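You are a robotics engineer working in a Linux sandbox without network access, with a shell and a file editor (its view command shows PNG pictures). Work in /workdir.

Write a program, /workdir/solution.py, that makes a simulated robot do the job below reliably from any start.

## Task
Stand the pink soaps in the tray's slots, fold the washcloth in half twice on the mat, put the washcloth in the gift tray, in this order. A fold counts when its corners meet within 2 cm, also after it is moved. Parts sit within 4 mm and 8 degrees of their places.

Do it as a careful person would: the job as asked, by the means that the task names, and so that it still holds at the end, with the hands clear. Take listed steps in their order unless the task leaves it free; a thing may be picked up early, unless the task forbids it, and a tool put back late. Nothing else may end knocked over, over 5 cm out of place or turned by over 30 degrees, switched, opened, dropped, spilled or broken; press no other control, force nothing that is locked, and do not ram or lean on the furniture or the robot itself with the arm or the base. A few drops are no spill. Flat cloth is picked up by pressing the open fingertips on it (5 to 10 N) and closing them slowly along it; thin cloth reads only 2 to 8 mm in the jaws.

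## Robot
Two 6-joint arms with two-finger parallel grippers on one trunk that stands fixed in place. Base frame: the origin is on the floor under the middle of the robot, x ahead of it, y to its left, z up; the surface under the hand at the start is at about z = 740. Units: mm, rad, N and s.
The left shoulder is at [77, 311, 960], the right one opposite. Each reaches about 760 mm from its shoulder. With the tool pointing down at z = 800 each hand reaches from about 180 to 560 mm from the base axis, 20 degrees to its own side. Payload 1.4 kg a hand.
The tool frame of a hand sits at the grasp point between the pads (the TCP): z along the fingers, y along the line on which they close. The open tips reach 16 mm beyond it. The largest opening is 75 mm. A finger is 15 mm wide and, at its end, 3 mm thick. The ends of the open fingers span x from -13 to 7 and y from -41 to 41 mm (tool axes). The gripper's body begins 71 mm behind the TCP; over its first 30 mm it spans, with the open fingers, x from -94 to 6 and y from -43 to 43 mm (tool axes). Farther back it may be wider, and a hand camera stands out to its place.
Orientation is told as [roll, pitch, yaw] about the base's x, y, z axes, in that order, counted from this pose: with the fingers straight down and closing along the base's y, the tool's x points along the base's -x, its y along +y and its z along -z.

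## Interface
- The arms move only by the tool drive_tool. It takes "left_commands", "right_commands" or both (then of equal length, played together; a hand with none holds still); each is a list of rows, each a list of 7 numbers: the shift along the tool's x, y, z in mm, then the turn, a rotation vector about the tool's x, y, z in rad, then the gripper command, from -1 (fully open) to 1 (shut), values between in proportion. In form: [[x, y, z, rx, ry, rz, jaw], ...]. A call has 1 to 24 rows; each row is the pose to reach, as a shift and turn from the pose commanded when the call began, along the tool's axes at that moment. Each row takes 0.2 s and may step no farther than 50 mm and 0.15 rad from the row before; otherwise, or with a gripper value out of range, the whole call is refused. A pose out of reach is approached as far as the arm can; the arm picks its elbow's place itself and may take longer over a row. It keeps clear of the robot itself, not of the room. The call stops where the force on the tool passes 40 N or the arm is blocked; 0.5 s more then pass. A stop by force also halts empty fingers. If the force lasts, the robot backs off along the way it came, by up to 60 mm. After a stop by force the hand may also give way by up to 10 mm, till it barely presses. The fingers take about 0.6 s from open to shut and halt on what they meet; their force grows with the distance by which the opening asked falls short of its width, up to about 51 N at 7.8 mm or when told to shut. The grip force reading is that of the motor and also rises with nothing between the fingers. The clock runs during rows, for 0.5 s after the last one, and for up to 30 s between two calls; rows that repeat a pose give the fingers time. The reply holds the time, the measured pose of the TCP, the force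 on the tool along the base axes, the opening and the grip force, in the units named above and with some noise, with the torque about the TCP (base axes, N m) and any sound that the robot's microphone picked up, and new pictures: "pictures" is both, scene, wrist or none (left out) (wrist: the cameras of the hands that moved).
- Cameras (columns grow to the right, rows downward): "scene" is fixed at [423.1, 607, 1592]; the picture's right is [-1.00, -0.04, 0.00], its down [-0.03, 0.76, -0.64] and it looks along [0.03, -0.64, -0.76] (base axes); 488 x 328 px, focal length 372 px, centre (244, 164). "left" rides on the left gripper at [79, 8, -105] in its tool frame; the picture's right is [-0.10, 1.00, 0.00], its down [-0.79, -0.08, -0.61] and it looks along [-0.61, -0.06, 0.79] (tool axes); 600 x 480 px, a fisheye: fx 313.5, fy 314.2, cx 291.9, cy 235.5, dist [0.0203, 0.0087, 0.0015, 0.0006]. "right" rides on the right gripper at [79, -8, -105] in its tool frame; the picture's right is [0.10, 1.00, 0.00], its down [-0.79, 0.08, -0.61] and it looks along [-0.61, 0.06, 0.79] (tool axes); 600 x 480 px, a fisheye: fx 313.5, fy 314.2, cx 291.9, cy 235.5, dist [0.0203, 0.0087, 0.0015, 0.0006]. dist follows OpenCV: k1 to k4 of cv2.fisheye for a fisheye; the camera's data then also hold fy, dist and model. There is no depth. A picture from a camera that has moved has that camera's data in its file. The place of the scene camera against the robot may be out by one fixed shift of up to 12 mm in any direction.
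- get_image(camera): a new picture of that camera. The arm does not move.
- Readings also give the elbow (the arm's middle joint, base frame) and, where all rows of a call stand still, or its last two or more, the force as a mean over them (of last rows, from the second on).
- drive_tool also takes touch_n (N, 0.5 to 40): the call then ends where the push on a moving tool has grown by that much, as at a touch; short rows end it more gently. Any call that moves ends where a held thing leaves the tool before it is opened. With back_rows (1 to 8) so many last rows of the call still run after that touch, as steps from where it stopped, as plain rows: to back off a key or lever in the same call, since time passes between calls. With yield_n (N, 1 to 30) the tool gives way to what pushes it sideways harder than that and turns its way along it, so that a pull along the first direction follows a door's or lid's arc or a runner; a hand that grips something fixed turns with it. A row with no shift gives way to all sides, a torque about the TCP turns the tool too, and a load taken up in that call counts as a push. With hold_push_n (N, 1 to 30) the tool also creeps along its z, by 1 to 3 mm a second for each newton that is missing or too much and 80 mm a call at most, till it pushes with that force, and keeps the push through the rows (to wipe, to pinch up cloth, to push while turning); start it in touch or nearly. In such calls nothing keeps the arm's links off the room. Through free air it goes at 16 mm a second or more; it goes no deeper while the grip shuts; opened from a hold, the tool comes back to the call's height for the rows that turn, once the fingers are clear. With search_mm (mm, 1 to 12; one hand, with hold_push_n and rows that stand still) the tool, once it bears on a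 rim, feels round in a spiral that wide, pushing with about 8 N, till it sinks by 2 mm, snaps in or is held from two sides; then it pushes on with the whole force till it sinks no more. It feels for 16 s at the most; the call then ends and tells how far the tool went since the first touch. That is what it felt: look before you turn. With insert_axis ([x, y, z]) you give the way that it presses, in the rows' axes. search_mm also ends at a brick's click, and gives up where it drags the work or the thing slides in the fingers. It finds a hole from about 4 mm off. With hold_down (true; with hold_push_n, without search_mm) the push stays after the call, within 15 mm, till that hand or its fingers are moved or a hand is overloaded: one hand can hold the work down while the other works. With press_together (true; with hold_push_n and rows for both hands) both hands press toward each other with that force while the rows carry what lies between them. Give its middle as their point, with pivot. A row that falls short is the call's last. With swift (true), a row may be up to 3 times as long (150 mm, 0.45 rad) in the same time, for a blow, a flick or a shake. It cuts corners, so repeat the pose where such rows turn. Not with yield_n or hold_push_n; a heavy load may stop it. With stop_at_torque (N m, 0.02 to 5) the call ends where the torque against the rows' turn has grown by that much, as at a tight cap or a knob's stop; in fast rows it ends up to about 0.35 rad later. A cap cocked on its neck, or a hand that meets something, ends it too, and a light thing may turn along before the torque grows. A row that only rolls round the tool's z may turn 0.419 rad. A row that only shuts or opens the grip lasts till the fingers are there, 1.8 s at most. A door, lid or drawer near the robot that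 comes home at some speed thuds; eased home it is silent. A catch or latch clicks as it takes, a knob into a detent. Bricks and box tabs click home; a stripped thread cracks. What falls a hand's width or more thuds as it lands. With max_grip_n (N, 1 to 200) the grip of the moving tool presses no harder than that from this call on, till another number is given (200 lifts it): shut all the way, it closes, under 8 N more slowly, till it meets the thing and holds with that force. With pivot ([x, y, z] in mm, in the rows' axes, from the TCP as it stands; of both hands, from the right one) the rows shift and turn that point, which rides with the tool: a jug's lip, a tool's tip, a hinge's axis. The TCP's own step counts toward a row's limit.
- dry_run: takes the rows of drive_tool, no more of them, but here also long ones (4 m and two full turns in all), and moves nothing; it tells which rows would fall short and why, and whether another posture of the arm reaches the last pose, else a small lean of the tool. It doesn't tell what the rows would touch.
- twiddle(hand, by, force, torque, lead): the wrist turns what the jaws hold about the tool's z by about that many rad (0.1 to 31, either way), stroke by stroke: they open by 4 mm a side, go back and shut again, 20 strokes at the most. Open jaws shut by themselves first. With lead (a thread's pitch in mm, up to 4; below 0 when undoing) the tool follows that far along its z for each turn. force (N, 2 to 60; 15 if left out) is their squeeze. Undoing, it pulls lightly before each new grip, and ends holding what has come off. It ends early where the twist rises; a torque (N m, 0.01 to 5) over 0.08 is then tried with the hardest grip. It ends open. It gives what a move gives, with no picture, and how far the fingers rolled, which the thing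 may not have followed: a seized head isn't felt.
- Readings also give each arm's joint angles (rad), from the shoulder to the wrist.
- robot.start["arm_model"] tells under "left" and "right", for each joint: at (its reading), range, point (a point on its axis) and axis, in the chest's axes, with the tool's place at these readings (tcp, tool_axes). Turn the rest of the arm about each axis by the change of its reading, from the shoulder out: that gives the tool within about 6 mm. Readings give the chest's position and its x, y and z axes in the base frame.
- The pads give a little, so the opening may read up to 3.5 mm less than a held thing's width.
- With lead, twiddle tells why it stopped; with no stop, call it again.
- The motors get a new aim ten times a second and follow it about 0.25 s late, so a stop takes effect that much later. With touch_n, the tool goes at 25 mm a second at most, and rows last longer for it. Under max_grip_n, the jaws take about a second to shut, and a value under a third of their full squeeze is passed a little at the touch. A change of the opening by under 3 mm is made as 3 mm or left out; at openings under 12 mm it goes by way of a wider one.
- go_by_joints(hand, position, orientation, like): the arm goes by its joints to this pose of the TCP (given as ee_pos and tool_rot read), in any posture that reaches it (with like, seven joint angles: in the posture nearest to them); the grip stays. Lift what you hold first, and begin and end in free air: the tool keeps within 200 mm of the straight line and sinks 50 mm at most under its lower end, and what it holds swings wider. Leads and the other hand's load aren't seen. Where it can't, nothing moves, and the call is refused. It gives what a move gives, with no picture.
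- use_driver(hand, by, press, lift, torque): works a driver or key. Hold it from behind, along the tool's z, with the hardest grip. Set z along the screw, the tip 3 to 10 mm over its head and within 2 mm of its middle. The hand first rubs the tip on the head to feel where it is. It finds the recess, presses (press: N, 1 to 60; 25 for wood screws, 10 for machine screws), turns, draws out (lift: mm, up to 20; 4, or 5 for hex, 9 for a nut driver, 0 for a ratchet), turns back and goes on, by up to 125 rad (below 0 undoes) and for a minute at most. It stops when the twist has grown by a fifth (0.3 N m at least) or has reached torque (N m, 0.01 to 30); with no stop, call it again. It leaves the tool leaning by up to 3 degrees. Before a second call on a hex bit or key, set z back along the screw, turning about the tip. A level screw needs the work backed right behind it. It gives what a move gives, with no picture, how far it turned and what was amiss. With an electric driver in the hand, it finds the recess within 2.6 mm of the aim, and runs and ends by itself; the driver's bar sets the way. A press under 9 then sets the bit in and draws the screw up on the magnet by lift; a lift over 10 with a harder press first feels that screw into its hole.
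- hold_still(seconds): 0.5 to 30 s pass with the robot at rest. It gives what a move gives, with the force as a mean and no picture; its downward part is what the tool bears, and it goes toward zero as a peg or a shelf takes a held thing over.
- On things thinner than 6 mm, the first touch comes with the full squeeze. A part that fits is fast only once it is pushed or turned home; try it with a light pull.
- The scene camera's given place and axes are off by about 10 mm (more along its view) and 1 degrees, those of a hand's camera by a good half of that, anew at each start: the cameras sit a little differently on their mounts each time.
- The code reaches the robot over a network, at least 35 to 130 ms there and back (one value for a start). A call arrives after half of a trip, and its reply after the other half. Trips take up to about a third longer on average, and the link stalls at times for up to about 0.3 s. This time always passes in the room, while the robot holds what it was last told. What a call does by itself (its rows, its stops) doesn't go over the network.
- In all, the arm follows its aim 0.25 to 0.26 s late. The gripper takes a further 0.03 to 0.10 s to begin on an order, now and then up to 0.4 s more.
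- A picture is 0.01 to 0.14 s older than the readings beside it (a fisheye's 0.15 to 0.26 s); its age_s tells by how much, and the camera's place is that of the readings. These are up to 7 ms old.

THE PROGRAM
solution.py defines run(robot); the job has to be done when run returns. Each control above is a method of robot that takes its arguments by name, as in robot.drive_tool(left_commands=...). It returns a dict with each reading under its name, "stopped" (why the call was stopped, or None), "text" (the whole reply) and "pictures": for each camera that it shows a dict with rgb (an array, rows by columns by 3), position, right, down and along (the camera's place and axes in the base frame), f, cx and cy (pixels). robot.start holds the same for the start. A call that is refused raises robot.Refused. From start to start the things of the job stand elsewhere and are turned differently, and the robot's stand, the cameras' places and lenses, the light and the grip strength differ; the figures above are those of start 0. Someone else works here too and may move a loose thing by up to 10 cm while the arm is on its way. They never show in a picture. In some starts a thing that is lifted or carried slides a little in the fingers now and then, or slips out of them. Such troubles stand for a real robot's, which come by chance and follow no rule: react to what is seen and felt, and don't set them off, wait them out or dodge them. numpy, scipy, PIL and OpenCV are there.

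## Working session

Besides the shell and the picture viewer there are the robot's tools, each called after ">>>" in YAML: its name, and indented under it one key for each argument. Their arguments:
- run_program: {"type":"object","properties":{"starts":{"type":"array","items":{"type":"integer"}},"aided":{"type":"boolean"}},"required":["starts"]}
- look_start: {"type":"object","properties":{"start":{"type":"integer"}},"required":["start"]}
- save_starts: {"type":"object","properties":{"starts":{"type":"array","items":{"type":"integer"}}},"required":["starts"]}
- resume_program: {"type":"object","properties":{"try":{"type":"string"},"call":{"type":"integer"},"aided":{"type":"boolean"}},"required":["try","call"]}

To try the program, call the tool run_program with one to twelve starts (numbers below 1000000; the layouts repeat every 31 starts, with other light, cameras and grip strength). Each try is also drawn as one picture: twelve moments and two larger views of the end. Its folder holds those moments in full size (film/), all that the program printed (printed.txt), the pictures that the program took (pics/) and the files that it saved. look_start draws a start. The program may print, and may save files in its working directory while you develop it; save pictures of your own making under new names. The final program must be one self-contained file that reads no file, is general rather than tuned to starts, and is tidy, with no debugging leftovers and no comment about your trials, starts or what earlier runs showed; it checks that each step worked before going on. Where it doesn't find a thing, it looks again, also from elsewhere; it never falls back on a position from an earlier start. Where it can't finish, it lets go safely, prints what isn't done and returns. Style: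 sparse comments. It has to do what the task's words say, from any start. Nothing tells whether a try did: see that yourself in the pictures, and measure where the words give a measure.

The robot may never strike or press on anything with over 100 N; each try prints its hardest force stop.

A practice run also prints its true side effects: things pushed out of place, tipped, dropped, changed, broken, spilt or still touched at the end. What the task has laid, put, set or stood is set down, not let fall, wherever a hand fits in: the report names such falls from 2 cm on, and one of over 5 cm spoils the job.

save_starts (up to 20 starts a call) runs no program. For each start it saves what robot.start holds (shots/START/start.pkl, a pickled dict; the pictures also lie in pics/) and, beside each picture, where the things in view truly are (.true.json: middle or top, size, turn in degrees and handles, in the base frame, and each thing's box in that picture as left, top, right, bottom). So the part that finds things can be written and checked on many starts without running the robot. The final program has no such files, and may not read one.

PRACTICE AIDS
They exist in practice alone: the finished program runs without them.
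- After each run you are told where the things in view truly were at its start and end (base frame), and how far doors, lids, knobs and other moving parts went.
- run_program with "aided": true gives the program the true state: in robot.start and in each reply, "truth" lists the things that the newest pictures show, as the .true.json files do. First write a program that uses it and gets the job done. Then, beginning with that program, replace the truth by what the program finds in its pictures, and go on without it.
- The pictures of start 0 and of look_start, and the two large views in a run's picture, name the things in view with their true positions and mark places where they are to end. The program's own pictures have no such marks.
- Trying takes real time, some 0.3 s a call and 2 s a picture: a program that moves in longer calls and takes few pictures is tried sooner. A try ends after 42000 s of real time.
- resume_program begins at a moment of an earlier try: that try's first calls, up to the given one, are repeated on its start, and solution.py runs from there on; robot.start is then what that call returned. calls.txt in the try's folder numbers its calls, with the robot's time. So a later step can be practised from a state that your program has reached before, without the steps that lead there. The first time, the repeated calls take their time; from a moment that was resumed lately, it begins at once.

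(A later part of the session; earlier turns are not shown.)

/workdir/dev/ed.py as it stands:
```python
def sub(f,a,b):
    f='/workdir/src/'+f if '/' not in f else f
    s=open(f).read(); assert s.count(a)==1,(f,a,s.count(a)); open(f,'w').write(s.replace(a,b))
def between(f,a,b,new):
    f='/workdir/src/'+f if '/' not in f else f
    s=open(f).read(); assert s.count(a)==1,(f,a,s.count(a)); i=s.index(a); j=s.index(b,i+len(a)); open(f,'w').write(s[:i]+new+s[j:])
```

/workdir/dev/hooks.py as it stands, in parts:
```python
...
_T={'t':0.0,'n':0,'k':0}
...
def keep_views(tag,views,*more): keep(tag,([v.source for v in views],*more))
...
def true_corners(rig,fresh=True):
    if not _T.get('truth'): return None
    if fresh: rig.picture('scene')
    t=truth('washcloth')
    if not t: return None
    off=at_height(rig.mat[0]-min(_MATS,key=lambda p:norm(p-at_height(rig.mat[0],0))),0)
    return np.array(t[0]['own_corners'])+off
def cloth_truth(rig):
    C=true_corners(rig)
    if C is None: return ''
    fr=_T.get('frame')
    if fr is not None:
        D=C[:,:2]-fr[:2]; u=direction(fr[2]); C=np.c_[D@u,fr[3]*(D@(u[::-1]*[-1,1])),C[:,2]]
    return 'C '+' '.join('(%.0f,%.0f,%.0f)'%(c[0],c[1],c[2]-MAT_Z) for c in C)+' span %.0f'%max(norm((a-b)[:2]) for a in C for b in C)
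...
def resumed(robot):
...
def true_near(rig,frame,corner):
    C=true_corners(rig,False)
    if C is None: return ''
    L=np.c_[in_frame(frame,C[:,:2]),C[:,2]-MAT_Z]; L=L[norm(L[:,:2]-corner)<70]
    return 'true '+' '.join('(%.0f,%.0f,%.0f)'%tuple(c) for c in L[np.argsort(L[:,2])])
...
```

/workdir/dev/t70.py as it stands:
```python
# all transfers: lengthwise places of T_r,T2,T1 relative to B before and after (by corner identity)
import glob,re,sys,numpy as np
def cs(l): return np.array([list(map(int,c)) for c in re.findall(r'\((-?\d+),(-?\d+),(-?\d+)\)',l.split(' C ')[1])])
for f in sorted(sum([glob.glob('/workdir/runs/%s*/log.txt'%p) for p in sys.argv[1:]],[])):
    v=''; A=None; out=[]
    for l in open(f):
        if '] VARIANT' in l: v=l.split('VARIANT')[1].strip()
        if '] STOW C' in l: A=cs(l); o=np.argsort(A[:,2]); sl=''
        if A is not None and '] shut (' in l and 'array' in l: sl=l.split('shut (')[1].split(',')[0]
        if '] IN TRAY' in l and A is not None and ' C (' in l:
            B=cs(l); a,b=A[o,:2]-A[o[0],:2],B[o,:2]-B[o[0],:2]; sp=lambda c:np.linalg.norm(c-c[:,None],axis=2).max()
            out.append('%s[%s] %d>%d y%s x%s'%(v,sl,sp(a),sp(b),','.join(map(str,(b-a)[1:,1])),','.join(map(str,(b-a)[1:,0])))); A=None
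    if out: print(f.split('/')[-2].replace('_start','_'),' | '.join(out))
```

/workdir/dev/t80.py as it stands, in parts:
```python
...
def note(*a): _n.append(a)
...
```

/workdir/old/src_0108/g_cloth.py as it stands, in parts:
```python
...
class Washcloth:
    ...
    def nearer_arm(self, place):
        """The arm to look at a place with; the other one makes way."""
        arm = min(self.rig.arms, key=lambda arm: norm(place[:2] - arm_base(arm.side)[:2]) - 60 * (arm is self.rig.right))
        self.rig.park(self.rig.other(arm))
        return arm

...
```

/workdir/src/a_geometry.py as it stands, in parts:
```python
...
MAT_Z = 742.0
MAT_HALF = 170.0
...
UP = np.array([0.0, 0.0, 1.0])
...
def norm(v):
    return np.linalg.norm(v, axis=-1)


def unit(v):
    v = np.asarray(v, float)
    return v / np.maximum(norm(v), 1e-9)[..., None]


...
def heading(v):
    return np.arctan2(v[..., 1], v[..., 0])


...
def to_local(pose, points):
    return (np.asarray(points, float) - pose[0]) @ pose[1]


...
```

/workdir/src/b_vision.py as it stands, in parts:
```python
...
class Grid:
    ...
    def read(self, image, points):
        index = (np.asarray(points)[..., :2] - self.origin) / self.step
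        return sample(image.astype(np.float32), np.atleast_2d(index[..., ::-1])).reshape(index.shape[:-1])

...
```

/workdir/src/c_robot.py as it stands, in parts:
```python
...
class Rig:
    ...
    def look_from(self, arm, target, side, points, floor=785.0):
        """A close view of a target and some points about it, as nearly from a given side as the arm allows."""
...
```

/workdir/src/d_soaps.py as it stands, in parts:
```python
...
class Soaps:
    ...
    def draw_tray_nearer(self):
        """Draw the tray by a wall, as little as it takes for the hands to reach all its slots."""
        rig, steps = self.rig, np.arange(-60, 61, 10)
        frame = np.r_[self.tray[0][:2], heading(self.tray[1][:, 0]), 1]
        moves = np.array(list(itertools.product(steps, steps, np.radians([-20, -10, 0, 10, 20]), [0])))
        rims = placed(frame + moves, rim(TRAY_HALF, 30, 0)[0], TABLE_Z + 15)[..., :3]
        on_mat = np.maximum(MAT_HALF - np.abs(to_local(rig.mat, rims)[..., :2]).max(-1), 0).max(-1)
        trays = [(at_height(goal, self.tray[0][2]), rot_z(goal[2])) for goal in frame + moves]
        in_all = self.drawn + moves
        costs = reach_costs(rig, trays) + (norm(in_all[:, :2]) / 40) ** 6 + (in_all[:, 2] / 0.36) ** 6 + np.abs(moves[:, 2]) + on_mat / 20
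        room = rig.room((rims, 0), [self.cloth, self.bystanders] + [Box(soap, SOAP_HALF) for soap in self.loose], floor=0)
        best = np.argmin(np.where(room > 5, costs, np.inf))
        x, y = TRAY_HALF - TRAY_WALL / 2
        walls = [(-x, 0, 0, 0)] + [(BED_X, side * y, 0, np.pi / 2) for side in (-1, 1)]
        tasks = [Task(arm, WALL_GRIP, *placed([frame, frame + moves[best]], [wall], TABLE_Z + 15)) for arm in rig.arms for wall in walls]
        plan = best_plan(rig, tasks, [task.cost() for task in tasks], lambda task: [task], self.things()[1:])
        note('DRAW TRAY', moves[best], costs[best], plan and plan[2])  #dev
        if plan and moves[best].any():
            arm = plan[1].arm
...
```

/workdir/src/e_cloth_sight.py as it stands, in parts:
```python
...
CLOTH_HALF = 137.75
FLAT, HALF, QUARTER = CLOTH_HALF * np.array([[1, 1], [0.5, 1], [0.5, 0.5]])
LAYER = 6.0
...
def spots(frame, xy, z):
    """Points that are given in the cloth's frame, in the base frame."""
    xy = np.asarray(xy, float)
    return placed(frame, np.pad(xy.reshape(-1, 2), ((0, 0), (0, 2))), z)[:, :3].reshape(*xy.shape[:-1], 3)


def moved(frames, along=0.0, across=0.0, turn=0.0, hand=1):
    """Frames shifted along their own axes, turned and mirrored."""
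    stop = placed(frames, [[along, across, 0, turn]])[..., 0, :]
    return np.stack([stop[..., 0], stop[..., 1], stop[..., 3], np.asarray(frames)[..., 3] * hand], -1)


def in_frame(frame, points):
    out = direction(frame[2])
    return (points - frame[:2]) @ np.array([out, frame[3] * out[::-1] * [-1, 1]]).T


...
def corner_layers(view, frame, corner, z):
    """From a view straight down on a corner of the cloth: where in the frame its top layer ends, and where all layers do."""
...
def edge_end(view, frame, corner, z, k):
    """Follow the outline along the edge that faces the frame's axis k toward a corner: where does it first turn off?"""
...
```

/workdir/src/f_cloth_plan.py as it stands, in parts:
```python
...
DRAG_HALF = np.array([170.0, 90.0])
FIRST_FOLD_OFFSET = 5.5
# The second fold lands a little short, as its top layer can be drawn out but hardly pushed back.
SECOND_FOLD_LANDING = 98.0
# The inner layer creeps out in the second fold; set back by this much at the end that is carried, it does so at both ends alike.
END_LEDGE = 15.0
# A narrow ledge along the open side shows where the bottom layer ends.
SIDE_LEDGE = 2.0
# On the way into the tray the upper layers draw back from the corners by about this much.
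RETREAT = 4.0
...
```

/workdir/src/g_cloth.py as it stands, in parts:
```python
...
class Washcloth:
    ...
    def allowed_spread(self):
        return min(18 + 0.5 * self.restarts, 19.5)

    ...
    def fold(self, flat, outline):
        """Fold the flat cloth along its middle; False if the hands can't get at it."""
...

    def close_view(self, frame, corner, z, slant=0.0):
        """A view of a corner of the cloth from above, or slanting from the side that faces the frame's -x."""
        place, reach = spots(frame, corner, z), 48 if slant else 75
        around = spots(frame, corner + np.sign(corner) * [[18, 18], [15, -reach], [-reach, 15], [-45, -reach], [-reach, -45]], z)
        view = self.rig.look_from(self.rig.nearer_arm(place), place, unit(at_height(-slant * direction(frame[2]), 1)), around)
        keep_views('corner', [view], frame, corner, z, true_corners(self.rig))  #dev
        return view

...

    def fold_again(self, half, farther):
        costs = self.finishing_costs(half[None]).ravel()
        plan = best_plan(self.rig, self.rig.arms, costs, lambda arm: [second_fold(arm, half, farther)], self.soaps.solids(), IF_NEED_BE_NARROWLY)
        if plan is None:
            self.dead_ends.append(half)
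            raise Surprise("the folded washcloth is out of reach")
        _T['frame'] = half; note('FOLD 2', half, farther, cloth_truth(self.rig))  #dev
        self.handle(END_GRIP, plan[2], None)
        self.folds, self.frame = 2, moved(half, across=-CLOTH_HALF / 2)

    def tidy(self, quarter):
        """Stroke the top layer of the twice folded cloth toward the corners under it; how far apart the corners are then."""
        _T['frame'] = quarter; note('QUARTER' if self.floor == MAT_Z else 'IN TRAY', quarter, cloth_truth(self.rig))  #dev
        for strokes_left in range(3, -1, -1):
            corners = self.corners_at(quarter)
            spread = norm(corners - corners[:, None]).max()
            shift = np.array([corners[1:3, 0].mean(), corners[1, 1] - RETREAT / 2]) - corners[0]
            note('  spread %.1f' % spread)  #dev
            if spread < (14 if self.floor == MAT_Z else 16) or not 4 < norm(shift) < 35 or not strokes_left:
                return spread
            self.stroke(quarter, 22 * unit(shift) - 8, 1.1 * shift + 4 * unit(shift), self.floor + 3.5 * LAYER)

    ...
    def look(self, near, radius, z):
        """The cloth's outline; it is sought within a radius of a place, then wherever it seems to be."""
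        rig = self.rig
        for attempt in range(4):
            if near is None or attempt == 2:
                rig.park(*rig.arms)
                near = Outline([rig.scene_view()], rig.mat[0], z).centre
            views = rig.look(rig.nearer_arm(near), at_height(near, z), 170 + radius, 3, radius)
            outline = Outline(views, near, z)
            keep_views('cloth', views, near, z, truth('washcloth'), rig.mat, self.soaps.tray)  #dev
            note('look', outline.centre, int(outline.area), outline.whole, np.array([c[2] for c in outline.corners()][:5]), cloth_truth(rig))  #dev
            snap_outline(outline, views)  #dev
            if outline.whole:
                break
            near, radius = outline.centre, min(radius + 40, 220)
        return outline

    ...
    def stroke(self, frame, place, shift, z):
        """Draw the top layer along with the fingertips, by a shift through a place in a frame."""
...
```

```bash
cd /workdir && python3 - <<'EOF'
exec(open('dev/ed.py').read())
f='src/f_cloth_plan.py'
sub(f,'FIRST_FOLD_OFFSET = 5.5','FIRST_FOLD_OFFSET = 6.5')
sub(f,'SECOND_FOLD_LANDING = 98.0','SECOND_FOLD_LANDING = 103.0')
sub(f,'END_LEDGE = 15.0','END_LEDGE = 14.0')
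sub(f,"""# A narrow ledge along the open side shows where the bottom layer ends.
SIDE_LEDGE = 2.0
""","""# The ledges along the open side, at the end that is carried and at the one that stays, where it shows the bottom corner.
SIDE_LEDGES = np.array([-1.0, 5.5])
# A stroked layer springs back by about this much.
SPRING = 9.0
# The topmost corner curls up, so it lies farther in than it looks.
CURL = np.array([0.0, 2.5])
""")
f='src/g_cloth.py'
between(f,"    def close_view(self","    def fold_again(self",'''    def close_view(self, frame, corner, z):
        """A view straight down on a corner of the cloth."""
        place, near = spots(frame, corner, z), np.array([[18, 18], [18, -15], [18, -45], [15, -75], [-45, -75]])
        view = self.rig.look_from(self.rig.nearer_arm(place), place, UP, spots(frame, corner + np.sign(corner) * np.r_[near, near[:, ::-1]], z))
        keep_views('corner', [view], frame, corner, z, true_corners(self.rig))  #dev
        return view

    def corners_at(self, quarter):
        """Where in its frame the corners of the twice folded cloth are: the top one, the bottom one and those that stand out the most."""
        z, corner = self.floor + 3 * LAYER, -QUARTER
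        view = self.close_view(quarter, corner, z)
        top = corner_layers(view, quarter, corner, z)[0] + CURL
        side, end = (edge_end(view, quarter, corner, z - LAYER, k) for k in (0, 1))
        if self.floor == MAT_Z:
            self.bottom_offset = in_frame(quarter, self.bottom_corner) - end
        bottom = end + self.bottom_offset
        note('  seen', *[np.round(c, 1) for c in (top, bottom, side, end)], true_near(self.rig, quarter, corner))  #dev
        return np.array([top, bottom, side, end])

    def layers(self, half):
        """Where in the frame of the once folded cloth the corners of its top layer are, and those of the bottom one.

        A bottom corner that doesn't show is taken to be under the top layer, where it lies as a rule.
        """
        z, tops, bottoms = MAT_Z + 1.5 * LAYER, [], []
        for corner in HALF * [[-1, 1], [-1, -1]]:
            view = self.close_view(half, corner, z)
            top, bottom = corner_layers(view, half, corner, z)
            side_ledge, end_ledge = (bottom - top) * np.sign(corner)
            if side_ledge < 2.5:
                bottom[0] = edge_end(view, half, corner, z - LAYER, 1)[0] if end_ledge > 5 else max(top[0] + 1, LAYER - HALF[0])
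            note('  seen', top.round(1), bottom.round(1), 'ledges %.1f %.1f' % (side_ledge, end_ledge), true_near(self.rig, half, corner))  #dev
            tops.append(top)
            bottoms.append(bottom)
        tops, bottoms = np.array(tops), np.array(bottoms)
        bottoms[:, 1] = tops[:, 1] + (bottoms - tops)[:, 1].sum()
        self.bottom_corner = spots(half, [bottoms[1, 0], bottoms[:, 1].mean() - CLOTH_HALF], MAT_Z)[:2]
        return tops, bottoms

    def align(self, half):
        """Stroke the top layer into the place that it needs for the second fold.

        Gives the cloth's frame and how much farther than usual its end has to be carried; None if it stays askew.
        """
        _T['frame'] = half; note('HALF', half, cloth_truth(self.rig))  #dev
        for strokes_left in range(7, -1, -1):
            top, bottom = self.layers(half)
            sidewise, lengthwise = (bottom - top)[:, 0] + SIDE_LEDGES, (bottom - top)[0, 1] - END_LEDGE
            misses = np.abs([*sidewise, lengthwise]) / [7, 3.7, 3.5]
            if misses.max() < 1 or np.abs([*sidewise, lengthwise]).max() > 32 or not strokes_left:
                break
            end = int(lengthwise < 0) if misses.argmax() == 2 else misses.argmax()
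            inward = misses.argmax() < 2 and sidewise[end] > 0
            shift = np.array([sidewise[end] if inward else min(sidewise[end], 0), lengthwise * (end == (lengthwise < 0))])
            places = np.c_[np.full(24, 25 if inward else -20), np.linspace(92 - 184 * end, 0, 24)]
            on_mat = np.abs(to_local(self.rig.mat, spots(half, places, MAT_Z))[:, :2]).max(1) < MAT_HALF - 35
            self.stroke(half, places[on_mat.argmax()], shift, MAT_Z + 2 * LAYER)
        if misses.max() > 1.7:
            return None
        edge = (top + bottom)[:, 0] / 2
        frame = moved(half, edge.mean() + HALF[0], bottom[0, 1] - HALF[1], (edge[1] - edge[0]) / (2 * CLOTH_HALF))
        return frame, lengthwise

''')
sub(f,"""            if spread < (14 if self.floor == MAT_Z else 16) or not 4 < norm(shift) < 35 or not strokes_left:""","""            if spread < (14 if self.floor == MAT_Z else self.allowed_spread()) or not 3 < norm(shift) < 35 or not strokes_left:""")
sub(f,"22 * unit(shift) - 8, 1.1 * shift + 4 * unit(shift), self.floor","22 * unit(shift) - 8, 0.9 * shift, self.floor")
sub(f,"        return min(18 + 0.5 * self.restarts, 19.5)","        return min((17 if self.floor == MAT_Z else 18) + 0.5 * self.restarts, 19.5)")
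sub(f,"""        rig = self.rig
        closings = heading(shift)""","""        rig, shift = self.rig, shift + SPRING * unit(shift)
        closings = heading(shift)""")
sub('src/d_soaps.py',"+ np.abs(moves[:, 2]) + on_mat / 20","+ np.abs(moves[:, 2]) + on_mat / 20\n        costs += 0.6 * moves.any(1)")
EOF
grep -n "def between" -A8 dev/ed.py; grep -n "def fold_again" -B3 -A3 src/g_cloth.py; cat > exp/e42.py <<'EOF'
def run(robot):
    rig,w=resumed(robot)
    try:
        w.run(); note('CLOTH DONE',cloth_truth(rig))
    except Trouble as t: note('TROUBLE',t)
EOF
python3 dev/build.py exp/e42.py; grep -n "FOLD 1" runs/079_start{62,73,55,64}/log.txt | cut -c1-120; grep -n "FLAT" -B6 runs/079_start62/log.txt | cut -c1-150
```

```text
4:def between(f,a,b,new):
5-    f='/workdir/src/'+f if '/' not in f else f
6-    s=open(f).read(); assert s.count(a)==1,(f,a,s.count(a)); i=s.index(a); j=s.index(b,i+len(a)); open(f,'w').write(s[:i]+new+s[j:])
165-        frame = moved(half, edge.mean() + HALF[0], bottom[0, 1] - HALF[1], (edge[1] - edge[0]) / (2 * CLOTH_HALF))
166-        return frame, lengthwise
167-
168:    def fold_again(self, half, farther):
169-        costs = self.finishing_costs(half[None]).ravel()
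170-        plan = best_plan(self.rig, self.rig.arms, costs, lambda arm: [second_fold(arm, half, farther)], self.soaps.solids(), IF_NEED_BE_NARROWLY)
171-        if plan is None:
runs/079_start62/log.txt:158:[313 611s] FOLD 1 -1.00 C (-136,137,4) (-141,-140,5) (135,-134,6) (132,138,11) span 390
runs/079_start73/log.txt:199:[398 816s] FOLD 1 -1.00 C (139,-128,8) (-134,-140,3) (-138,137,3) (137,139,10) span 389
runs/079_start73/log.txt:376:[802 1589s] FOLD 1 -1.00 C (138,-137,4) (141,128,2) (-137,134,1) (-135,-140,3) span 386
runs/079_start73/log.txt:533:[1156 2268s] FOLD 1 -1.00 C (135,132,11) (136,-135,15) (-136,-139,5) (-139,135,6) span 385
runs/079_start73/log.txt:688:[1518 2911s] FOLD 1 -1.00 C (-140,-140,3) (136,-131,7) (134,140,9) (-138,136,1) span 392
runs/079_start73/log.txt:812:[1837 3439s] FOLD 1 -1.00 C (-138,136,6) (137,138,4) (142,-133,7) (-132,-138,16) span 389
runs/079_start55/log.txt:149:[282 566s] FOLD 1 -1.00 C (-132,136,9) (-138,-140,8) (138,-135,3) (140,135,1) span 391
runs/079_start55/log.txt:296:[665 1344s] FOLD 1 -1.00 C (-134,139,6) (-138,-138,6) (136,-132,12) (133,135,13) span 385
runs/079_start64/log.txt:117:[220 403s] FOLD 1 -1.00 C (-136,137,9) (-135,-138,6) (139,-140,7) (141,131,3) span 390
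runs/079_start64/log.txt:202:[412 743s] FOLD 1 -1.00 C (-131,-136,17) (-129,140,1) (143,134,4) (141,-131,3) span 385
150-[294 578s] pressed [ 0.8 -0.7  0.3  8.5] [-0.6 -0.7  1.3  7.5]
151-[296 580s] shut (4.0, array([ 8.95, -4.14])) (3.2, array([1.97, 1.76])) C (70,133,11) (111,-138,9) (-48,-70,5) (-4,159,7) span 318
152-[300 592s] led (4.0, array([-5.04, -8.06,  1.48])) (2.4, array([1.31, 8.77, 5.49])) C (-97,171,4) (-111,-106,5) (136,-90,21) (120,132,15) span 351
153-[303 595s]   tray? 0 387
154-[311 611s] look [478.63  27.71] 77507 True [0.37 0.53 0.77 0.89] C (-117,151,4) (-131,-126,5) (145,-128,6) (151,144,11) span 390
155-[311 611s]   flat? [479.84  27.99  -0.04   1.  ] [-2.22 -1.38  1.02  5.48  5.59]
156:[312 611s] FLAT C (-136,137,4) (-141,-140,5) (135,-134,6) (132,138,11) span 390
```

```bash
cd /workdir && python3 dev/build.py dev
```

```text
(no output)
```

>>> run_program:
  starts: [42,93,86,99]
  aided: true

```text
start 42: the program ran to its end; ended at 3281 s after 1598 calls; force stops 0; side effects: none; picture: runs/080_start42/film.png
truly, at the start (base frame, mm): gift tray middle [612.0, -166.0, 756.0], turned -74.0 degrees; guest soap middle [252.0, 233.0, 767.0], turned -66.0 degrees; guest soap middle [455.0, 305.0, 767.0], turned 58.0 degrees; guest soap middle [523.0, 196.0, 767.0], turned 149.0 degrees; guest soap middle [418.0, 197.0, 767.0], turned -84.0 degrees; washcloth middle [341.0, -27.0, 760.0], its own corners [[354.0, -25.0, 745.0], [429.0, -109.0, 745.0], [221.0, -20.0, 745.0], [346.0, 112.0, 746.0]], 40% lying open; mat top [388.0, -40.0, 742.0], turned -90.0 degrees; gift tray top [602.0, -133.0, 747.0], turned -74.0 degrees; brown mailer right front ear middle [270.0, 433.0, 741.0], turned to -0.0 degrees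 (shut 90.0, open 0.0); brown mailer front wall middle [269.0, 540.0, 741.0], turned to 0.0 degrees (shut 90.0, open 0.0); brown mailer right outer wall middle [347.0, 424.0, 741.0], turned to -0.0 degrees (shut 90.0, open 0.0); brown mailer middle [347.0, 540.0, 741.0], turned -90.0 degrees; brown mailer right wall top middle [347.0, 393.0, 741.0], turned to -0.0 degrees (shut 90.0, open 0.0); brown mailer right inner wall middle [347.0, 363.0, 741.0], turned to -0.0 degrees (shut 90.0, open 0.0); brown mailer left front ear middle [270.0, 647.0, 741.0], turned to -0.0 degrees (shut 90.0, open 0.0); brown mailer right back ear middle [425.0, 433.0, 741.0], turned to 0.0 degrees (shut 90.0, open 0.0)
truly, at the end (base frame, mm): gift tray middle [612.0, -166.0, 756.0], turned -75.0 degrees; guest soap middle [562.0, -276.0, 774.0], turned 104.0 degrees; guest soap middle [610.0, -263.0, 773.0], turned -75.0 degrees; guest soap middle [659.0, -250.0, 773.0], turned 105.0 degrees; guest soap middle [708.0, -237.0, 772.0], turned -75.0 degrees; washcloth middle [511.0, 108.0, 745.0], its own corners [[581.0, 288.0, 743.0], [377.0, 139.0, 743.0], [442.0, -71.0, 747.0], [688.0, 38.0, 752.0]], 97% lying open; mat top [388.0, -40.0, 742.0], turned -90.0 degrees; gift tray top [603.0, -133.0, 747.0], turned -75.0 degrees; brown mailer right wall top middle [347.0, 393.0, 741.0], turned to -0.0 degrees (shut 90.0, open 0.0); brown mailer right inner wall middle [347.0, 363.0, 741.0], turned to -0.0 degrees (shut 90.0, open 0.0); brown mailer right outer wall middle [347.0, 424.0, 741.0], turned to -0.0 degrees (shut 90.0, open 0.0); banded soap bar middle [348.0, 270.0, 755.0], turned -4.0 degrees; brown mailer right back ear middle [425.0, 433.0, 741.0], turned to 0.0 degrees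 (shut 90.0, open 0.0); brown mailer back wall middle [426.0, 540.0, 741.0], turned to -0.0 degrees (shut 90.0, open 0.0); brown mailer right lid wing middle [504.0, 443.0, 741.0], turned to 0.0 degrees (shut 90.0, open 0.0); brown mailer lid middle [504.0, 540.0, 741.0], turned to -0.0 degrees (shut 90.0, open 0.0)
truly, parts that move: brown mailer right front ear turns from 90 (shut) to 0 (open) degrees: -0 at the start, -0 to -0 on the way, -0 at the end; brown mailer front wall turns from 90 (shut) to 0 (open) degrees: 0 at the start, 0 to 0 on the way, 0 at the end; brown mailer right outer wall turns from 90 (shut) to 0 (open) degrees: -0 at the start, -0 to -0 on the way, -0 at the end; brown mailer right wall top turns from 90 (shut) to 0 (open) degrees: -0 at the start, -0 to -0 on the way, -0 at the end; brown mailer right inner wall turns from 90 (shut) to 0 (open) degrees: -0 at the start, -0 to -0 on the way, -0 at the end; brown mailer left front ear turns from 90 (shut) to 0 (open) degrees: -0 at the start, -0 to -0 on the way, -0 at the end; brown mailer right back ear turns from 90 (shut) to 0 (open) degrees: 0 at the start, 0 to 0 on the way, 0 at the end; brown mailer right lid wing turns from 90 (shut) to 0 (open) degrees: 0 at the start, 0 to 0 on the way, 0 at the end
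Not done: folding the washcloth, laying it in the tray (the washcloth could not be folded neatly).

start 93: the program ran to its end; ended at 2805 s after 1481 calls; force stops 0; side effects: none; picture: runs/080_start93/film.png
truly, at the start (base frame, mm): gift tray middle [533.0, -296.0, 756.0], turned -12.0 degrees; guest soap middle [344.0, 283.0, 767.0], turned -115.0 degrees; guest soap middle [536.0, 206.0, 767.0], turned -7.0 degrees; guest soap middle [369.0, 190.0, 767.0], turned -35.0 degrees; guest soap middle [522.0, 152.0, 767.0], turned 161.0 degrees; washcloth middle [441.0, -27.0, 760.0], its own corners [[454.0, -25.0, 745.0], [529.0, -109.0, 745.0], [321.0, -20.0, 745.0], [446.0, 112.0, 746.0]], 40% lying open; mat top [488.0, -40.0, 742.0], turned -90.0 degrees; gift tray top [500.0, -289.0, 746.0], turned -12.0 degrees; banded soap bar middle [448.0, 270.0, 755.0], turned -4.0 degrees; brown mailer right inner wall middle [447.0, 363.0, 741.0], turned to -0.0 degrees (shut 90.0, open 0.0); brown mailer right wall top middle [447.0, 393.0, 741.0], turned to -0.0 degrees (shut 90.0, open 0.0); brown mailer right front ear middle [369.0, 433.0, 741.0], turned to -0.0 degrees (shut 90.0, open 0.0); brown mailer right outer wall middle [447.0, 424.0, 741.0], turned to -0.0 degrees (shut 90.0, open 0.0); brown mailer right back ear middle [525.0, 433.0, 741.0], turned to 0.0 degrees (shut 90.0, open 0.0); brown mailer front wall middle [368.0, 540.0, 741.0], turned to 0.0 degrees (shut 90.0, open 0.0); brown mailer right lid wing middle [604.0, 443.0, 741.0], turned to 0.0 degrees (shut 90.0, open 0.0)
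truly, at the end (base frame, mm): gift tray middle [532.0, -295.0, 756.0], turned -13.0 degrees; guest soap middle [641.0, -244.0, 774.0], turned 167.0 degrees; guest soap middle [618.0, -339.0, 773.0], turned -12.0 degrees; guest soap middle [607.0, -388.0, 772.0], turned -12.0 degrees; guest soap middle [629.0, -291.0, 773.0], turned 167.0 degrees; washcloth middle [487.0, -303.0, 759.0], its own corners [[430.0, -235.0, 771.0], [423.0, -237.0, 779.0], [434.0, -230.0, 750.0], [433.0, -228.0, 755.0]], 26% lying open; mat top [488.0, -40.0, 742.0], turned -90.0 degrees; gift tray top [499.0, -288.0, 746.0], turned -13.0 degrees; brown mailer right front ear middle [369.0, 433.0, 741.0], turned to -0.0 degrees (shut 90.0, open 0.0); brown mailer front wall middle [368.0, 540.0, 741.0], turned to 0.0 degrees (shut 90.0, open 0.0); brown mailer right wall top middle [447.0, 393.0, 741.0], turned to -0.0 degrees (shut 90.0, open 0.0); brown mailer right inner wall middle [447.0, 363.0, 741.0], turned to -0.0 degrees (shut 90.0, open 0.0); brown mailer right outer wall middle [447.0, 424.0, 741.0], turned to -0.0 degrees (shut 90.0, open 0.0); banded soap bar middle [448.0, 271.0, 755.0], turned -3.0 degrees; brown mailer middle [447.0, 540.0, 741.0], turned -90.0 degrees; brown mailer right back ear middle [525.0, 433.0, 741.0], turned to 0.0 degrees (shut 90.0, open 0.0)
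truly, parts that move: brown mailer right inner wall turns from 90 (shut) to 0 (open) degrees: -0 at the start, -0 to -0 on the way, -0 at the end; brown mailer right wall top turns from 90 (shut) to 0 (open) degrees: -0 at the start, -0 to -0 on the way, -0 at the end; brown mailer right front ear turns from 90 (shut) to 0 (open) degrees: -0 at the start, -0 to -0 on the way, -0 at the end; brown mailer right outer wall turns from 90 (shut) to 0 (open) degrees: -0 at the start, -0 to -0 on the way, -0 at the end; brown mailer right back ear turns from 90 (shut) to 0 (open) degrees: 0 at the start, 0 to 0 on the way, 0 at the end; brown mailer front wall turns from 90 (shut) to 0 (open) degrees: 0 at the start, 0 to 0 on the way, 0 at the end; brown mailer right lid wing turns from 90 (shut) to 0 (open) degrees: 0 at the start, 0 to 0 on the way, 0 at the end; brown mailer back wall turns from 90 (shut) to 0 (open) degrees: -0 at the start, -0 to -0 on the way, -0 at the end
Done.

start 86: the program ran to its end; ended at 889 s after 467 calls; force stops 0; side effects: none; picture: runs/080_start86/film.png
truly, at the start (base frame, mm): gift tray middle [516.0, -244.0, 757.0], turned -2.0 degrees; guest soap middle [405.0, 186.0, 767.0], turned -37.0 degrees; guest soap middle [516.0, 227.0, 767.0], turned 161.0 degrees; guest soap middle [630.0, 157.0, 767.0], turned -31.0 degrees; guest soap middle [292.0, 227.0, 767.0], turned 66.0 degrees; washcloth middle [391.0, -11.0, 762.0], its own corners [[402.0, -12.0, 745.0], [478.0, -95.0, 745.0], [268.0, -1.0, 745.0], [395.0, 126.0, 747.0]], 37% lying open; mat top [438.0, -40.0, 742.0], turned -90.0 degrees; gift tray top [482.0, -242.0, 747.0], turned -2.0 degrees; banded soap bar middle [398.0, 270.0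, 755.0], turned -4.0 degrees; brown mailer right inner wall middle [397.0, 363.0, 741.0], turned to -0.0 degrees (shut 90.0, open 0.0); brown mailer right wall top middle [397.0, 393.0, 741.0], turned to -0.0 degrees (shut 90.0, open 0.0); brown mailer right outer wall middle [397.0, 424.0, 741.0], turned to -0.0 degrees (shut 90.0, open 0.0); brown mailer right front ear middle [320.0, 433.0, 741.0], turned to -0.0 degrees (shut 90.0, open 0.0); brown mailer right back ear middle [475.0, 433.0, 741.0], turned to 0.0 degrees (shut 90.0, open 0.0); brown mailer right lid wing middle [554.0, 443.0, 741.0], turned to 0.0 degrees (shut 90.0, open 0.0); brown mailer front wall middle [319.0, 540.0, 741.0], turned to 0.0 degrees (shut 90.0, open 0.0)
truly, at the end (base frame, mm): gift tray middle [516.0, -244.0, 757.0], turned -3.0 degrees; guest soap middle [610.0, -222.0, 774.0], turned -3.0 degrees; guest soap middle [608.0, -272.0, 773.0], turned 177.0 degrees; guest soap middle [606.0, -322.0, 772.0], turned 177.0 degrees; guest soap middle [614.0, -173.0, 775.0], turned -2.0 degrees; washcloth middle [486.0, -260.0, 759.0], its own corners [[428.0, -188.0, 764.0], [429.0, -195.0, 773.0], [419.0, -197.0, 750.0], [432.0, -189.0, 753.0]], 26% lying open; mat top [438.0, -40.0, 742.0], turned -90.0 degrees; gift tray top [482.0, -242.0, 747.0], turned -3.0 degrees; brown mailer right front ear middle [320.0, 433.0, 741.0], turned to -0.0 degrees (shut 90.0, open 0.0); brown mailer right wall top middle [397.0, 393.0, 741.0], turned to -0.0 degrees (shut 90.0, open 0.0); brown mailer right inner wall middle [397.0, 363.0, 741.0], turned to -0.0 degrees (shut 90.0, open 0.0); brown mailer right outer wall middle [397.0, 424.0, 741.0], turned to -0.0 degrees (shut 90.0,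 open 0.0); brown mailer front wall middle [319.0, 540.0, 741.0], turned to 0.0 degrees (shut 90.0, open 0.0); banded soap bar middle [398.0, 270.0, 755.0], turned -4.0 degrees; brown mailer middle [397.0, 540.0, 741.0], turned -90.0 degrees; brown mailer right back ear middle [475.0, 433.0, 741.0], turned to 0.0 degrees (shut 90.0, open 0.0)
truly, parts that move: brown mailer right inner wall turns from 90 (shut) to 0 (open) degrees: -0 at the start, -0 to -0 on the way, -0 at the end; brown mailer right wall top turns from 90 (shut) to 0 (open) degrees: -0 at the start, -0 to -0 on the way, -0 at the end; brown mailer right outer wall turns from 90 (shut) to 0 (open) degrees: -0 at the start, -0 to -0 on the way, -0 at the end; brown mailer right front ear turns from 90 (shut) to 0 (open) degrees: -0 at the start, -0 to -0 on the way, -0 at the end; brown mailer right back ear turns from 90 (shut) to 0 (open) degrees: 0 at the start, 0 to 0 on the way, 0 at the end; brown mailer right lid wing turns from 90 (shut) to 0 (open) degrees: 0 at the start, 0 to 0 on the way, 0 at the end; brown mailer front wall turns from 90 (shut) to 0 (open) degrees: 0 at the start, 0 to 0 on the way, 0 at the end; brown mailer back wall turns from 90 (shut) to 0 (open) degrees: -0 at the start, -0 to -0 on the way, -0 at the end
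Done.

start 99: the program ran to its end; ended at 1231 s after 660 calls; force stops 0; side effects: none; picture: runs/080_start99/film.png
truly, at the start (base frame, mm): gift tray middle [581.0, -365.0, 756.0], turned 66.0 degrees; guest soap middle [482.0, 109.0, 767.0], turned 68.0 degrees; guest soap middle [573.0, 238.0, 767.0], turned -119.0 degrees; guest soap middle [352.0, 141.0, 767.0], turned 149.0 degrees; guest soap middle [605.0, 128.0, 767.0], turned 61.0 degrees; washcloth middle [441.0, -77.0, 760.0], its own corners [[454.0, -75.0, 745.0], [529.0, -159.0, 745.0], [321.0, -70.0, 745.0], [446.0, 62.0, 746.0]], 40% lying open; mat top [488.0, -90.0, 742.0], turned -90.0 degrees; gift tray top [567.0, -397.0, 746.0], turned 66.0 degrees; brown mailer right front ear middle [370.0, 383.0, 741.0], turned to -0.0 degrees (shut 90.0, open 0.0); brown mailer front wall middle [369.0, 490.0, 741.0], turned to 0.0 degrees (shut 90.0, open 0.0); brown mailer middle [447.0, 490.0, 741.0], turned -90.0 degrees; brown mailer right outer wall middle [447.0, 374.0, 741.0], turned to -0.0 degrees (shut 90.0, open 0.0); brown mailer left front ear middle [370.0, 597.0, 741.0], turned to -0.0 degrees (shut 90.0, open 0.0); brown mailer right wall top middle [447.0, 343.0, 741.0], turned to -0.0 degrees (shut 90.0, open 0.0); brown mailer right inner wall middle [447.0, 313.0, 741.0], turned to -0.0 degrees (shut 90.0, open 0.0); brown mailer left outer wall middle [447.0, 606.0, 741.0], turned to -0.0 degrees (shut 90.0, open 0.0)
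truly, at the end (base frame, mm): gift tray middle [580.0, -368.0, 756.0], turned 66.0 degrees; guest soap middle [640.0, -291.0, 774.0], turned -114.0 degrees; guest soap middle [594.0, -271.0, 774.0], turned 66.0 degrees; guest soap middle [686.0, -311.0, 774.0], turned 66.0 degrees; guest soap middle [548.0, -251.0, 774.0], turned 67.0 degrees; washcloth middle [561.0, -402.0, 759.0], its own corners [[509.0, -331.0, 771.0], [510.0, -324.0, 749.0], [515.0, -321.0, 755.0], [518.0, -321.0, 767.0]], 25% lying open; mat top [488.0, -90.0, 742.0], turned -90.0 degrees; gift tray top [566.0, -399.0, 746.0], turned 66.0 degrees; brown mailer right front ear middle [370.0, 383.0, 741.0], turned to -0.0 degrees (shut 90.0, open 0.0); brown mailer front wall middle [369.0, 490.0, 741.0], turned to 0.0 degrees (shut 90.0, open 0.0); brown mailer right outer wall middle [447.0, 374.0, 741.0], turned to -0.0 degrees (shut 90.0, open 0.0); brown mailer right wall top middle [447.0, 343.0, 741.0], turned to -0.0 degrees (shut 90.0, open 0.0); brown mailer right inner wall middle [447.0, 313.0, 741.0], turned to -0.0 degrees (shut 90.0, open 0.0); brown mailer middle [447.0, 490.0, 741.0], turned -90.0 degrees; banded soap bar middle [448.0, 220.0, 755.0], turned -4.0 degrees; brown mailer right back ear middle [525.0, 382.0, 741.0], turned to 0.0 degrees (shut 90.0, open 0.0)
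truly, parts that move: brown mailer right front ear turns from 90 (shut) to 0 (open) degrees: -0 at the start, -0 to -0 on the way, -0 at the end; brown mailer front wall turns from 90 (shut) to 0 (open) degrees: 0 at the start, 0 to 0 on the way, 0 at the end; brown mailer right outer wall turns from 90 (shut) to 0 (open) degrees: -0 at the start, -0 to -0 on the way, -0 at the end; brown mailer left front ear turns from 90 (shut) to 0 (open) degrees: -0 at the start, -0 to -0 on the way, -0 at the end; brown mailer right wall top turns from 90 (shut) to 0 (open) degrees: -0 at the start, -0 to -0 on the way, -0 at the end; brown mailer right inner wall turns from 90 (shut) to 0 (open) degrees: -0 at the start, -0 to -0 on the way, -0 at the end; brown mailer left outer wall turns from 90 (shut) to 0 (open) degrees: -0 at the start, -0 to -0 on the way, -0 at the end; brown mailer right back ear turns from 90 (shut) to 0 (open) degrees: 0 at the start, 0 to 0 on the way, 0 at the end
Done.
```

```bash
cd /workdir; python3 dev/sum.py 080; python3 dev/t73.py 080 | cut -c1-200; python3 dev/t70.py 080; python3 dev/t75.py 080 | cut -c1-120
```

```text
080_42 soaps@159/317s Sx2 D S D Sx4 D Sx2 D Sx3 Dx2 Sx42 TROUBLE the washcloth could not be folded neatly
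080_86 ! <a soap slipped out of the fingers> soaps@214/425s Sx3 F1@298 !x2 ~x3 F2 Q18 (18.5) ~ (13.3) stow15@433 T15 (13.6) DONE 15 z[8, 11, 22, 31]
080_93 soaps@195/362s S F1@233 ! ~x7 UNFOLD@400 Sx3 F1@497 ~x2 F2 Q21 (23.8) ~ (17.6) ~ (22.9) ~ (18.4) UNFOLD@629 Sx2 F1@706 ~x7 F2 Q19 (18.9) ~ (21.6) ~ (18.9) UNFOLD@922 Sx3 F1@1033 ! ~x7 UNFOLD@1202 S <the fingers missed the washcloth> S <the fingers missed the washcloth> Sx3 F1@1340 ~ F2 Q17 (16.1) ~ (13.1) stow12@1448 T13 (14.0) DONE 13 z[8, 13, 29, 37]
080_99 soaps@188/365s Sx2 F1@250 ! ~x2 F2 Q14 (15.7) ~ (16.4) ~ (21.1) UNFOLD@382 Sx3 F1@480 !x2 ~x3 F2 Q17 (16.8) ~ (19.0) ~ (15.5) stow16@627 T13 (13.1) DONE 13 z[7, 13, 25, 29]
080_86  l -46, 0   h-1 ledge stay  12 carry  13 far -0.8 | press -0.5 z 2.8 F 7.3 slide -1.2 w 7.8 | stay  10 | Tr  10 T2-T1   4 T1  13 x [11  1  4] was 12 -5 span 17
080_93  r -1, 30   h-1 ledge stay  14 carry  16 far  2.8 | press  0.6 z 5.0 F 9.4 slide -5.3 w 6.7 | stay  12 | Tr  14 T2-T1   0 T1  11 x [ 8  8 18] was 9 -9 span 21
080_93  r -2, 30   h-1 ledge stay  12 carry  15 far  0.9 | press  2.3 z 5.2 F 8.8 slide -4.1 w 7.0 | stay  12 | Tr  13 T2-T1   2 T1   9 x [11  9 17] was 13 -7 span 19
080_93  r -2, 30   h-1 ledge stay  12 carry  12 far  0.1 | press  1.5 z 5.1 F 8.4 slide -5.8 w 6.8 | stay  11 | Tr  12 T2-T1  -2 T1  12 x [ 7 11 11] was 8 0 span 16
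080_99  r -2, 0    h-1 ledge stay  15 carry  14 far -0.7 | press  0.1 z 3.4 F 6.2 slide -3.1 w 6.7 | stay  12 | Tr  12 T2-T1  12 T1   2 x [2 2 9] was 6 -7 span 14
080_99  r -1, 0    h-1 ledge stay  14 carry  15 far  1.8 | press  0.9 z 3.5 F 6.5 slide -3.1 w 7.6 | stay  12 | Tr  13 T2-T1   9 T1   1 x [11 11  8] was 10 1 span 17
080_86 [11.3] 14>15 y0,1,-1 x1,3,2
080_93 [12.9] 10>13 y8,10,10 x-5,-8,-9
080_99 [8.7] 16>13 y9,7,11 x-6,-3,-5
080_86 at  -88 ask (-14,-21) near ( -7, -9) far ( -6, -9) B 1
080_86 at  -88 ask (  0,-18) near (  3, -8) far ( -8,-12) B 1
080_86 at   92 ask ( -5, 12) near ( -3,  5) far (  0,  3) B 1
080_93 at  -84 ask (-24,-16) near (-11,-10) far ( -7,-10) B 3
080_93 at   92 ask (-19,  2) near (-12,  0) far (  0,  1) B 2
080_93 at  -84 ask (-15,  0) near ( -9,  2) far ( -3,  1) B 1
080_93 at  -84 ask ( 27,  0) near ( 11, -2) far (  1,  0) B 9
080_93 at  -84 ask (-27,  0) near (-12,  1) far (  0,  0) B 0
080_93 at  -84 ask ( 22,  0) near (  7,  0) far (  0,  0) B 9
080_93 at  -84 ask (-19,  0) near ( -7,  1) far (  0,  0) B 3
080_93 at  -72 ask (-11,-18) near ( -1,-10) far ( -4,-11) B 2
080_93 at  -72 ask (-13,  0) near ( -4,  0) far ( -1,  0) B 1
080_93 at  -84 ask (  0,-25) near (  0, -3) far ( -2, -3) B 1
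080_93 at  -84 ask (  0,-23) near (  4,-13) far ( -8,-16) B 0
080_93 at  -84 ask ( 16,  0) near (  2,  0) far (  0,  0) B 0
080_93 at  -84 ask (-13,  0) near (  0,  1) far (  0,  0) B 1
080_93 at  -84 ask ( 16,  0) near (  8,  0) far (  0,  0) B 0
080_93 at  -84 ask (-13,  0) near ( -7,  1) far (  0,  0) B 0
080_93 at  -84 ask ( 16,  0) near (  8,  0) far (  0,  0) B 0
080_93 at  -76 ask (  0,-24) near (  3,-14) far ( -7,-19) B 1
080_93 at  -76 ask ( 16,  0) near (  1,  0) far ( -1,  1) B 0
080_93 at   92 ask ( 21,  2) near (  9,  4) far (  0,  2) B 4
080_93 at  -76 ask (  0,-16) near (  1, -2) far (  1, -4) B 0
080_93 at  -76 ask ( 16,  0) near (  2,  1) far ( -1,  1) B 0
080_93 at  -76 ask ( 15, -1) near (  5,  3) far (  0, -1) B 0
080_93 at  -76 ask ( 15, -2) near (  6,  2) far ( -2, -1) B 1
080_93 at  -84 ask ( -4,-29) near (  2,-19) far (-15,-21) B 1
080_99 at  -92 ask (  0,-23) near (  2,-10) far ( -4,-13) B 2
080_99 at  -92 ask ( 18, -2) near (  6,  0) far ( -1, -1) B 1
080_99 at  -92 ask (-12,-22) near (  0,  0) far ( -2, -1) B 4
080_99 at  -92 ask (-12,-22) near ( -5, -5) far ( -7, -8) B 1
080_99 at  -92 ask ( -7,-14) near (  0, -8) far ( -5, -8) B 1
080_86 at   14 ask (  3, 19) QU (  0,  0) (  0,  1) (  4,  7) (  4, 12)
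080_93 at    4 ask (-25, 16) QU ( -1,  0) ( -1,  1) ( -7,  4) (-11,  7)
080_93 at    1 ask (-13,  5) QU (  0,  0) (  0,  0) ( -1,  1) (-10,  6)
080_93 at  -25 ask (  8,-10) QU (  1,  0) (  0, -2) (  1, -3) (  1, -2)
080_93 at    3 ask (-22, 13) QU (  0,  1) ( -6,  4) (-20, 14) (-21, 14)
080_93 at  -28 ask (  7,-14) QU (  0, -1) (  1, -5) (  4, -6) (  1, -5)
080_93 at    7 ask (-16, 16) QU (  0,  0) ( -3,  2) ( -6,  6) (-10, 10)
080_99 at  -14 ask (-15, -4) QU (  0,  0) ( -3, -1) (-11, -1) (-15, -1)
080_99 at  -13 ask ( 14, -3) QU (  0,  0) (  1,  0) (  1,  2) (  3,  1)
080_99 at  -10 ask (-12, -1) QU (  0,  0) ( -2,  0) ( -1, -1) ( -8,  1)
080_99 at  -15 ask ( 12, -4) QU (  0,  0) (  1,  0) (  1, -1) (  4, -4)
```

```bash
cd /workdir && grep -E "FOLD|STOW|SURPRISE|QUARTER|IN TRAY|HALF|UNFOLD|spread |TROUBLE|SOAPS|SPREAD|DRAG|folded\?" runs/080_start42/log.txt | cut -c1-175
```

```text
[159 317s] SOAPS DONE
[170 336s] SPREAD [array([328.25,  76.67]), array([ 403.8 , -101.78])]
[195 394s] SPREAD [array([444.44, 143.7 ]), array([442.  , -56.93])]
[220 441s] DRAG [array([449.73, 198.24])]
[242 489s] SPREAD [array([315.54,  99.17]), array([351.49, -89.41])]
[268 540s] DRAG [array([451.76, 189.85])]
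[289 582s] SPREAD [array([329.56, 107.67]), array([431.8 , -32.24])]
[313 633s] SPREAD [array([495.81, 144.04]), array([450.07, -37.24])]
[337 686s] SPREAD [array([482.21, 135.61]), array([458.24, -45.78])]
[362 742s] SPREAD [array([467.17, 119.83]), array([364.53, -65.  ])]
[386 794s] DRAG [array([333.7 ,   9.07])]
[408 837s] SPREAD [array([490.52, 111.84]), array([360.3 , 115.43])]
[433 890s] SPREAD [array([497.15,  63.9 ]), array([368.38,  53.2 ])]
[457 941s] DRAG [array([414.1 , 112.55])]
[479 983s] SPREAD [array([514.21, 189.4 ]), array([425.17,   9.53])]
[502 1030s] SPREAD [array([459.  , 184.73]), array([460.55, -48.73])]
[527 1081s] SPREAD [array([509.82,  -4.34]), array([324.68,  14.68])]
[551 1133s] DRAG [array([444.34, 192.13])]
[572 1172s] DRAG [array([526.15, 183.78])]
[593 1216s] SPREAD [array([323.13, 103.33]), array([428.21, -52.16])]
[617 1264s] SPREAD [array([416.73, 119.06]), array([319.39,  12.13])]
[641 1315s] SPREAD [array([531.3 , 219.68]), array([341.35, 113.85])]
[664 1362s] SPREAD [array([544.91, 241.29]), array([344.53, 127.48])]
[688 1412s] SPREAD [array([535.61, 267.28]), array([363.89, 120.84])]
[712 1464s] SPREAD [array([528.89, 225.7 ]), array([340.81,  97.36])]
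[736 1510s] SPREAD [array([562.41, 260.31]), array([376.61, 133.64])]
[760 1558s] SPREAD [array([543.77, 228.5 ]), array([344.53, 112.45])]
[784 1609s] SPREAD [array([557.34, 257.56]), array([377.44, 132.39])]
[808 1658s] SPREAD [array([533.46, 221.59]), array([341.2 , 101.44])]
[832 1709s] SPREAD [array([559.71, 257.82]), array([379.39, 130.81])]
[856 1756s] SPREAD [array([535.47, 221.5 ]), array([341.55, 100.05])]
[880 1807s] SPREAD [array([572.8 , 249.49]), array([384.75, 133.97])]
[904 1857s] SPREAD [array([536.12, 227.6 ]), array([343.23, 105.18])]
[928 1907s] SPREAD [array([554.  , 260.07]), array([375.87, 119.81])]
[952 1958s] SPREAD [array([532.97, 228.93]), array([344.12,  95.45])]
[976 2006s] SPREAD [array([547.41, 260.68]), array([369.95, 121.45])]
[1001 2057s] SPREAD [array([542.84, 223.25]), array([348.46,  99.69])]
[1025 2106s] SPREAD [array([557.72, 262.  ]), array([379.41, 127.31])]
[1049 2156s] SPREAD [array([537.31, 223.24]), array([343.45,  99.03])]
[1073 2205s] SPREAD [array([557.31, 260.27]), array([380.6 , 120.41])]
[1096 2250s] SPREAD [array([528.02, 222.91]), array([340.45,  89.94])]
[1121 2303s] SPREAD [array([562.24, 257.69]), array([378.01, 131.83])]
[1145 2353s] SPREAD [array([534.22, 220.86]), array([340.05,  98.26])]
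[1169 2404s] SPREAD [array([572.73, 249.62]), array([383.51, 133.27])]
[1193 2452s] SPREAD [array([537.35, 228.23]), array([342.33, 103.76])]
[1217 2501s] SPREAD [array([574.58, 248.86]), array([387.3 , 124.66])]
[1242 2553s] SPREAD [array([530.53, 226.89]), array([341.71,  94.8 ])]
[1266 2600s] SPREAD [array([577.66, 247.77]), array([385.26, 142.39])]
[1289 2648s] SPREAD [array([530.86, 235.24]), array([336.43, 114.18])]
[1313 2700s] SPREAD [array([569.64, 253.25]), array([384.09, 126.51])]
[1337 2747s] SPREAD [array([527.72, 224.57]), array([340.1 ,  91.66])]
[1362 2800s] SPREAD [array([561.25, 257.11]), array([380.45, 124.55])]
[1385 2848s] SPREAD [array([526.96, 229.55]), array([338.56,  95.18])]
[1417 2909s] SPREAD [array([581.16, 242.51]), array([385.62, 129.98])]
[1440 2956s] SPREAD [array([533.28, 228.2 ]), array([343.62, 102.15])]
[1464 3007s] SPREAD [array([580.  , 247.89]), array([392.18, 126.87])]
[1488 3056s] SPREAD [array([523.36, 226.98]), array([336.49,  95.64])]
[1512 3103s] SPREAD [array([582.11, 251.14]), array([386.76, 136.72])]
[1536 3152s] SPREAD [array([535.62, 234.45]), array([342.01, 109.26])]
[1559 3199s] SPREAD [array([581.91, 241.95]), array([389.14, 135.43])]
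[1583 3246s] SPREAD [array([531.69, 229.62]), array([338.84, 101.27])]
[1597 3277s] TROUBLE the washcloth could not be folded neatly
```

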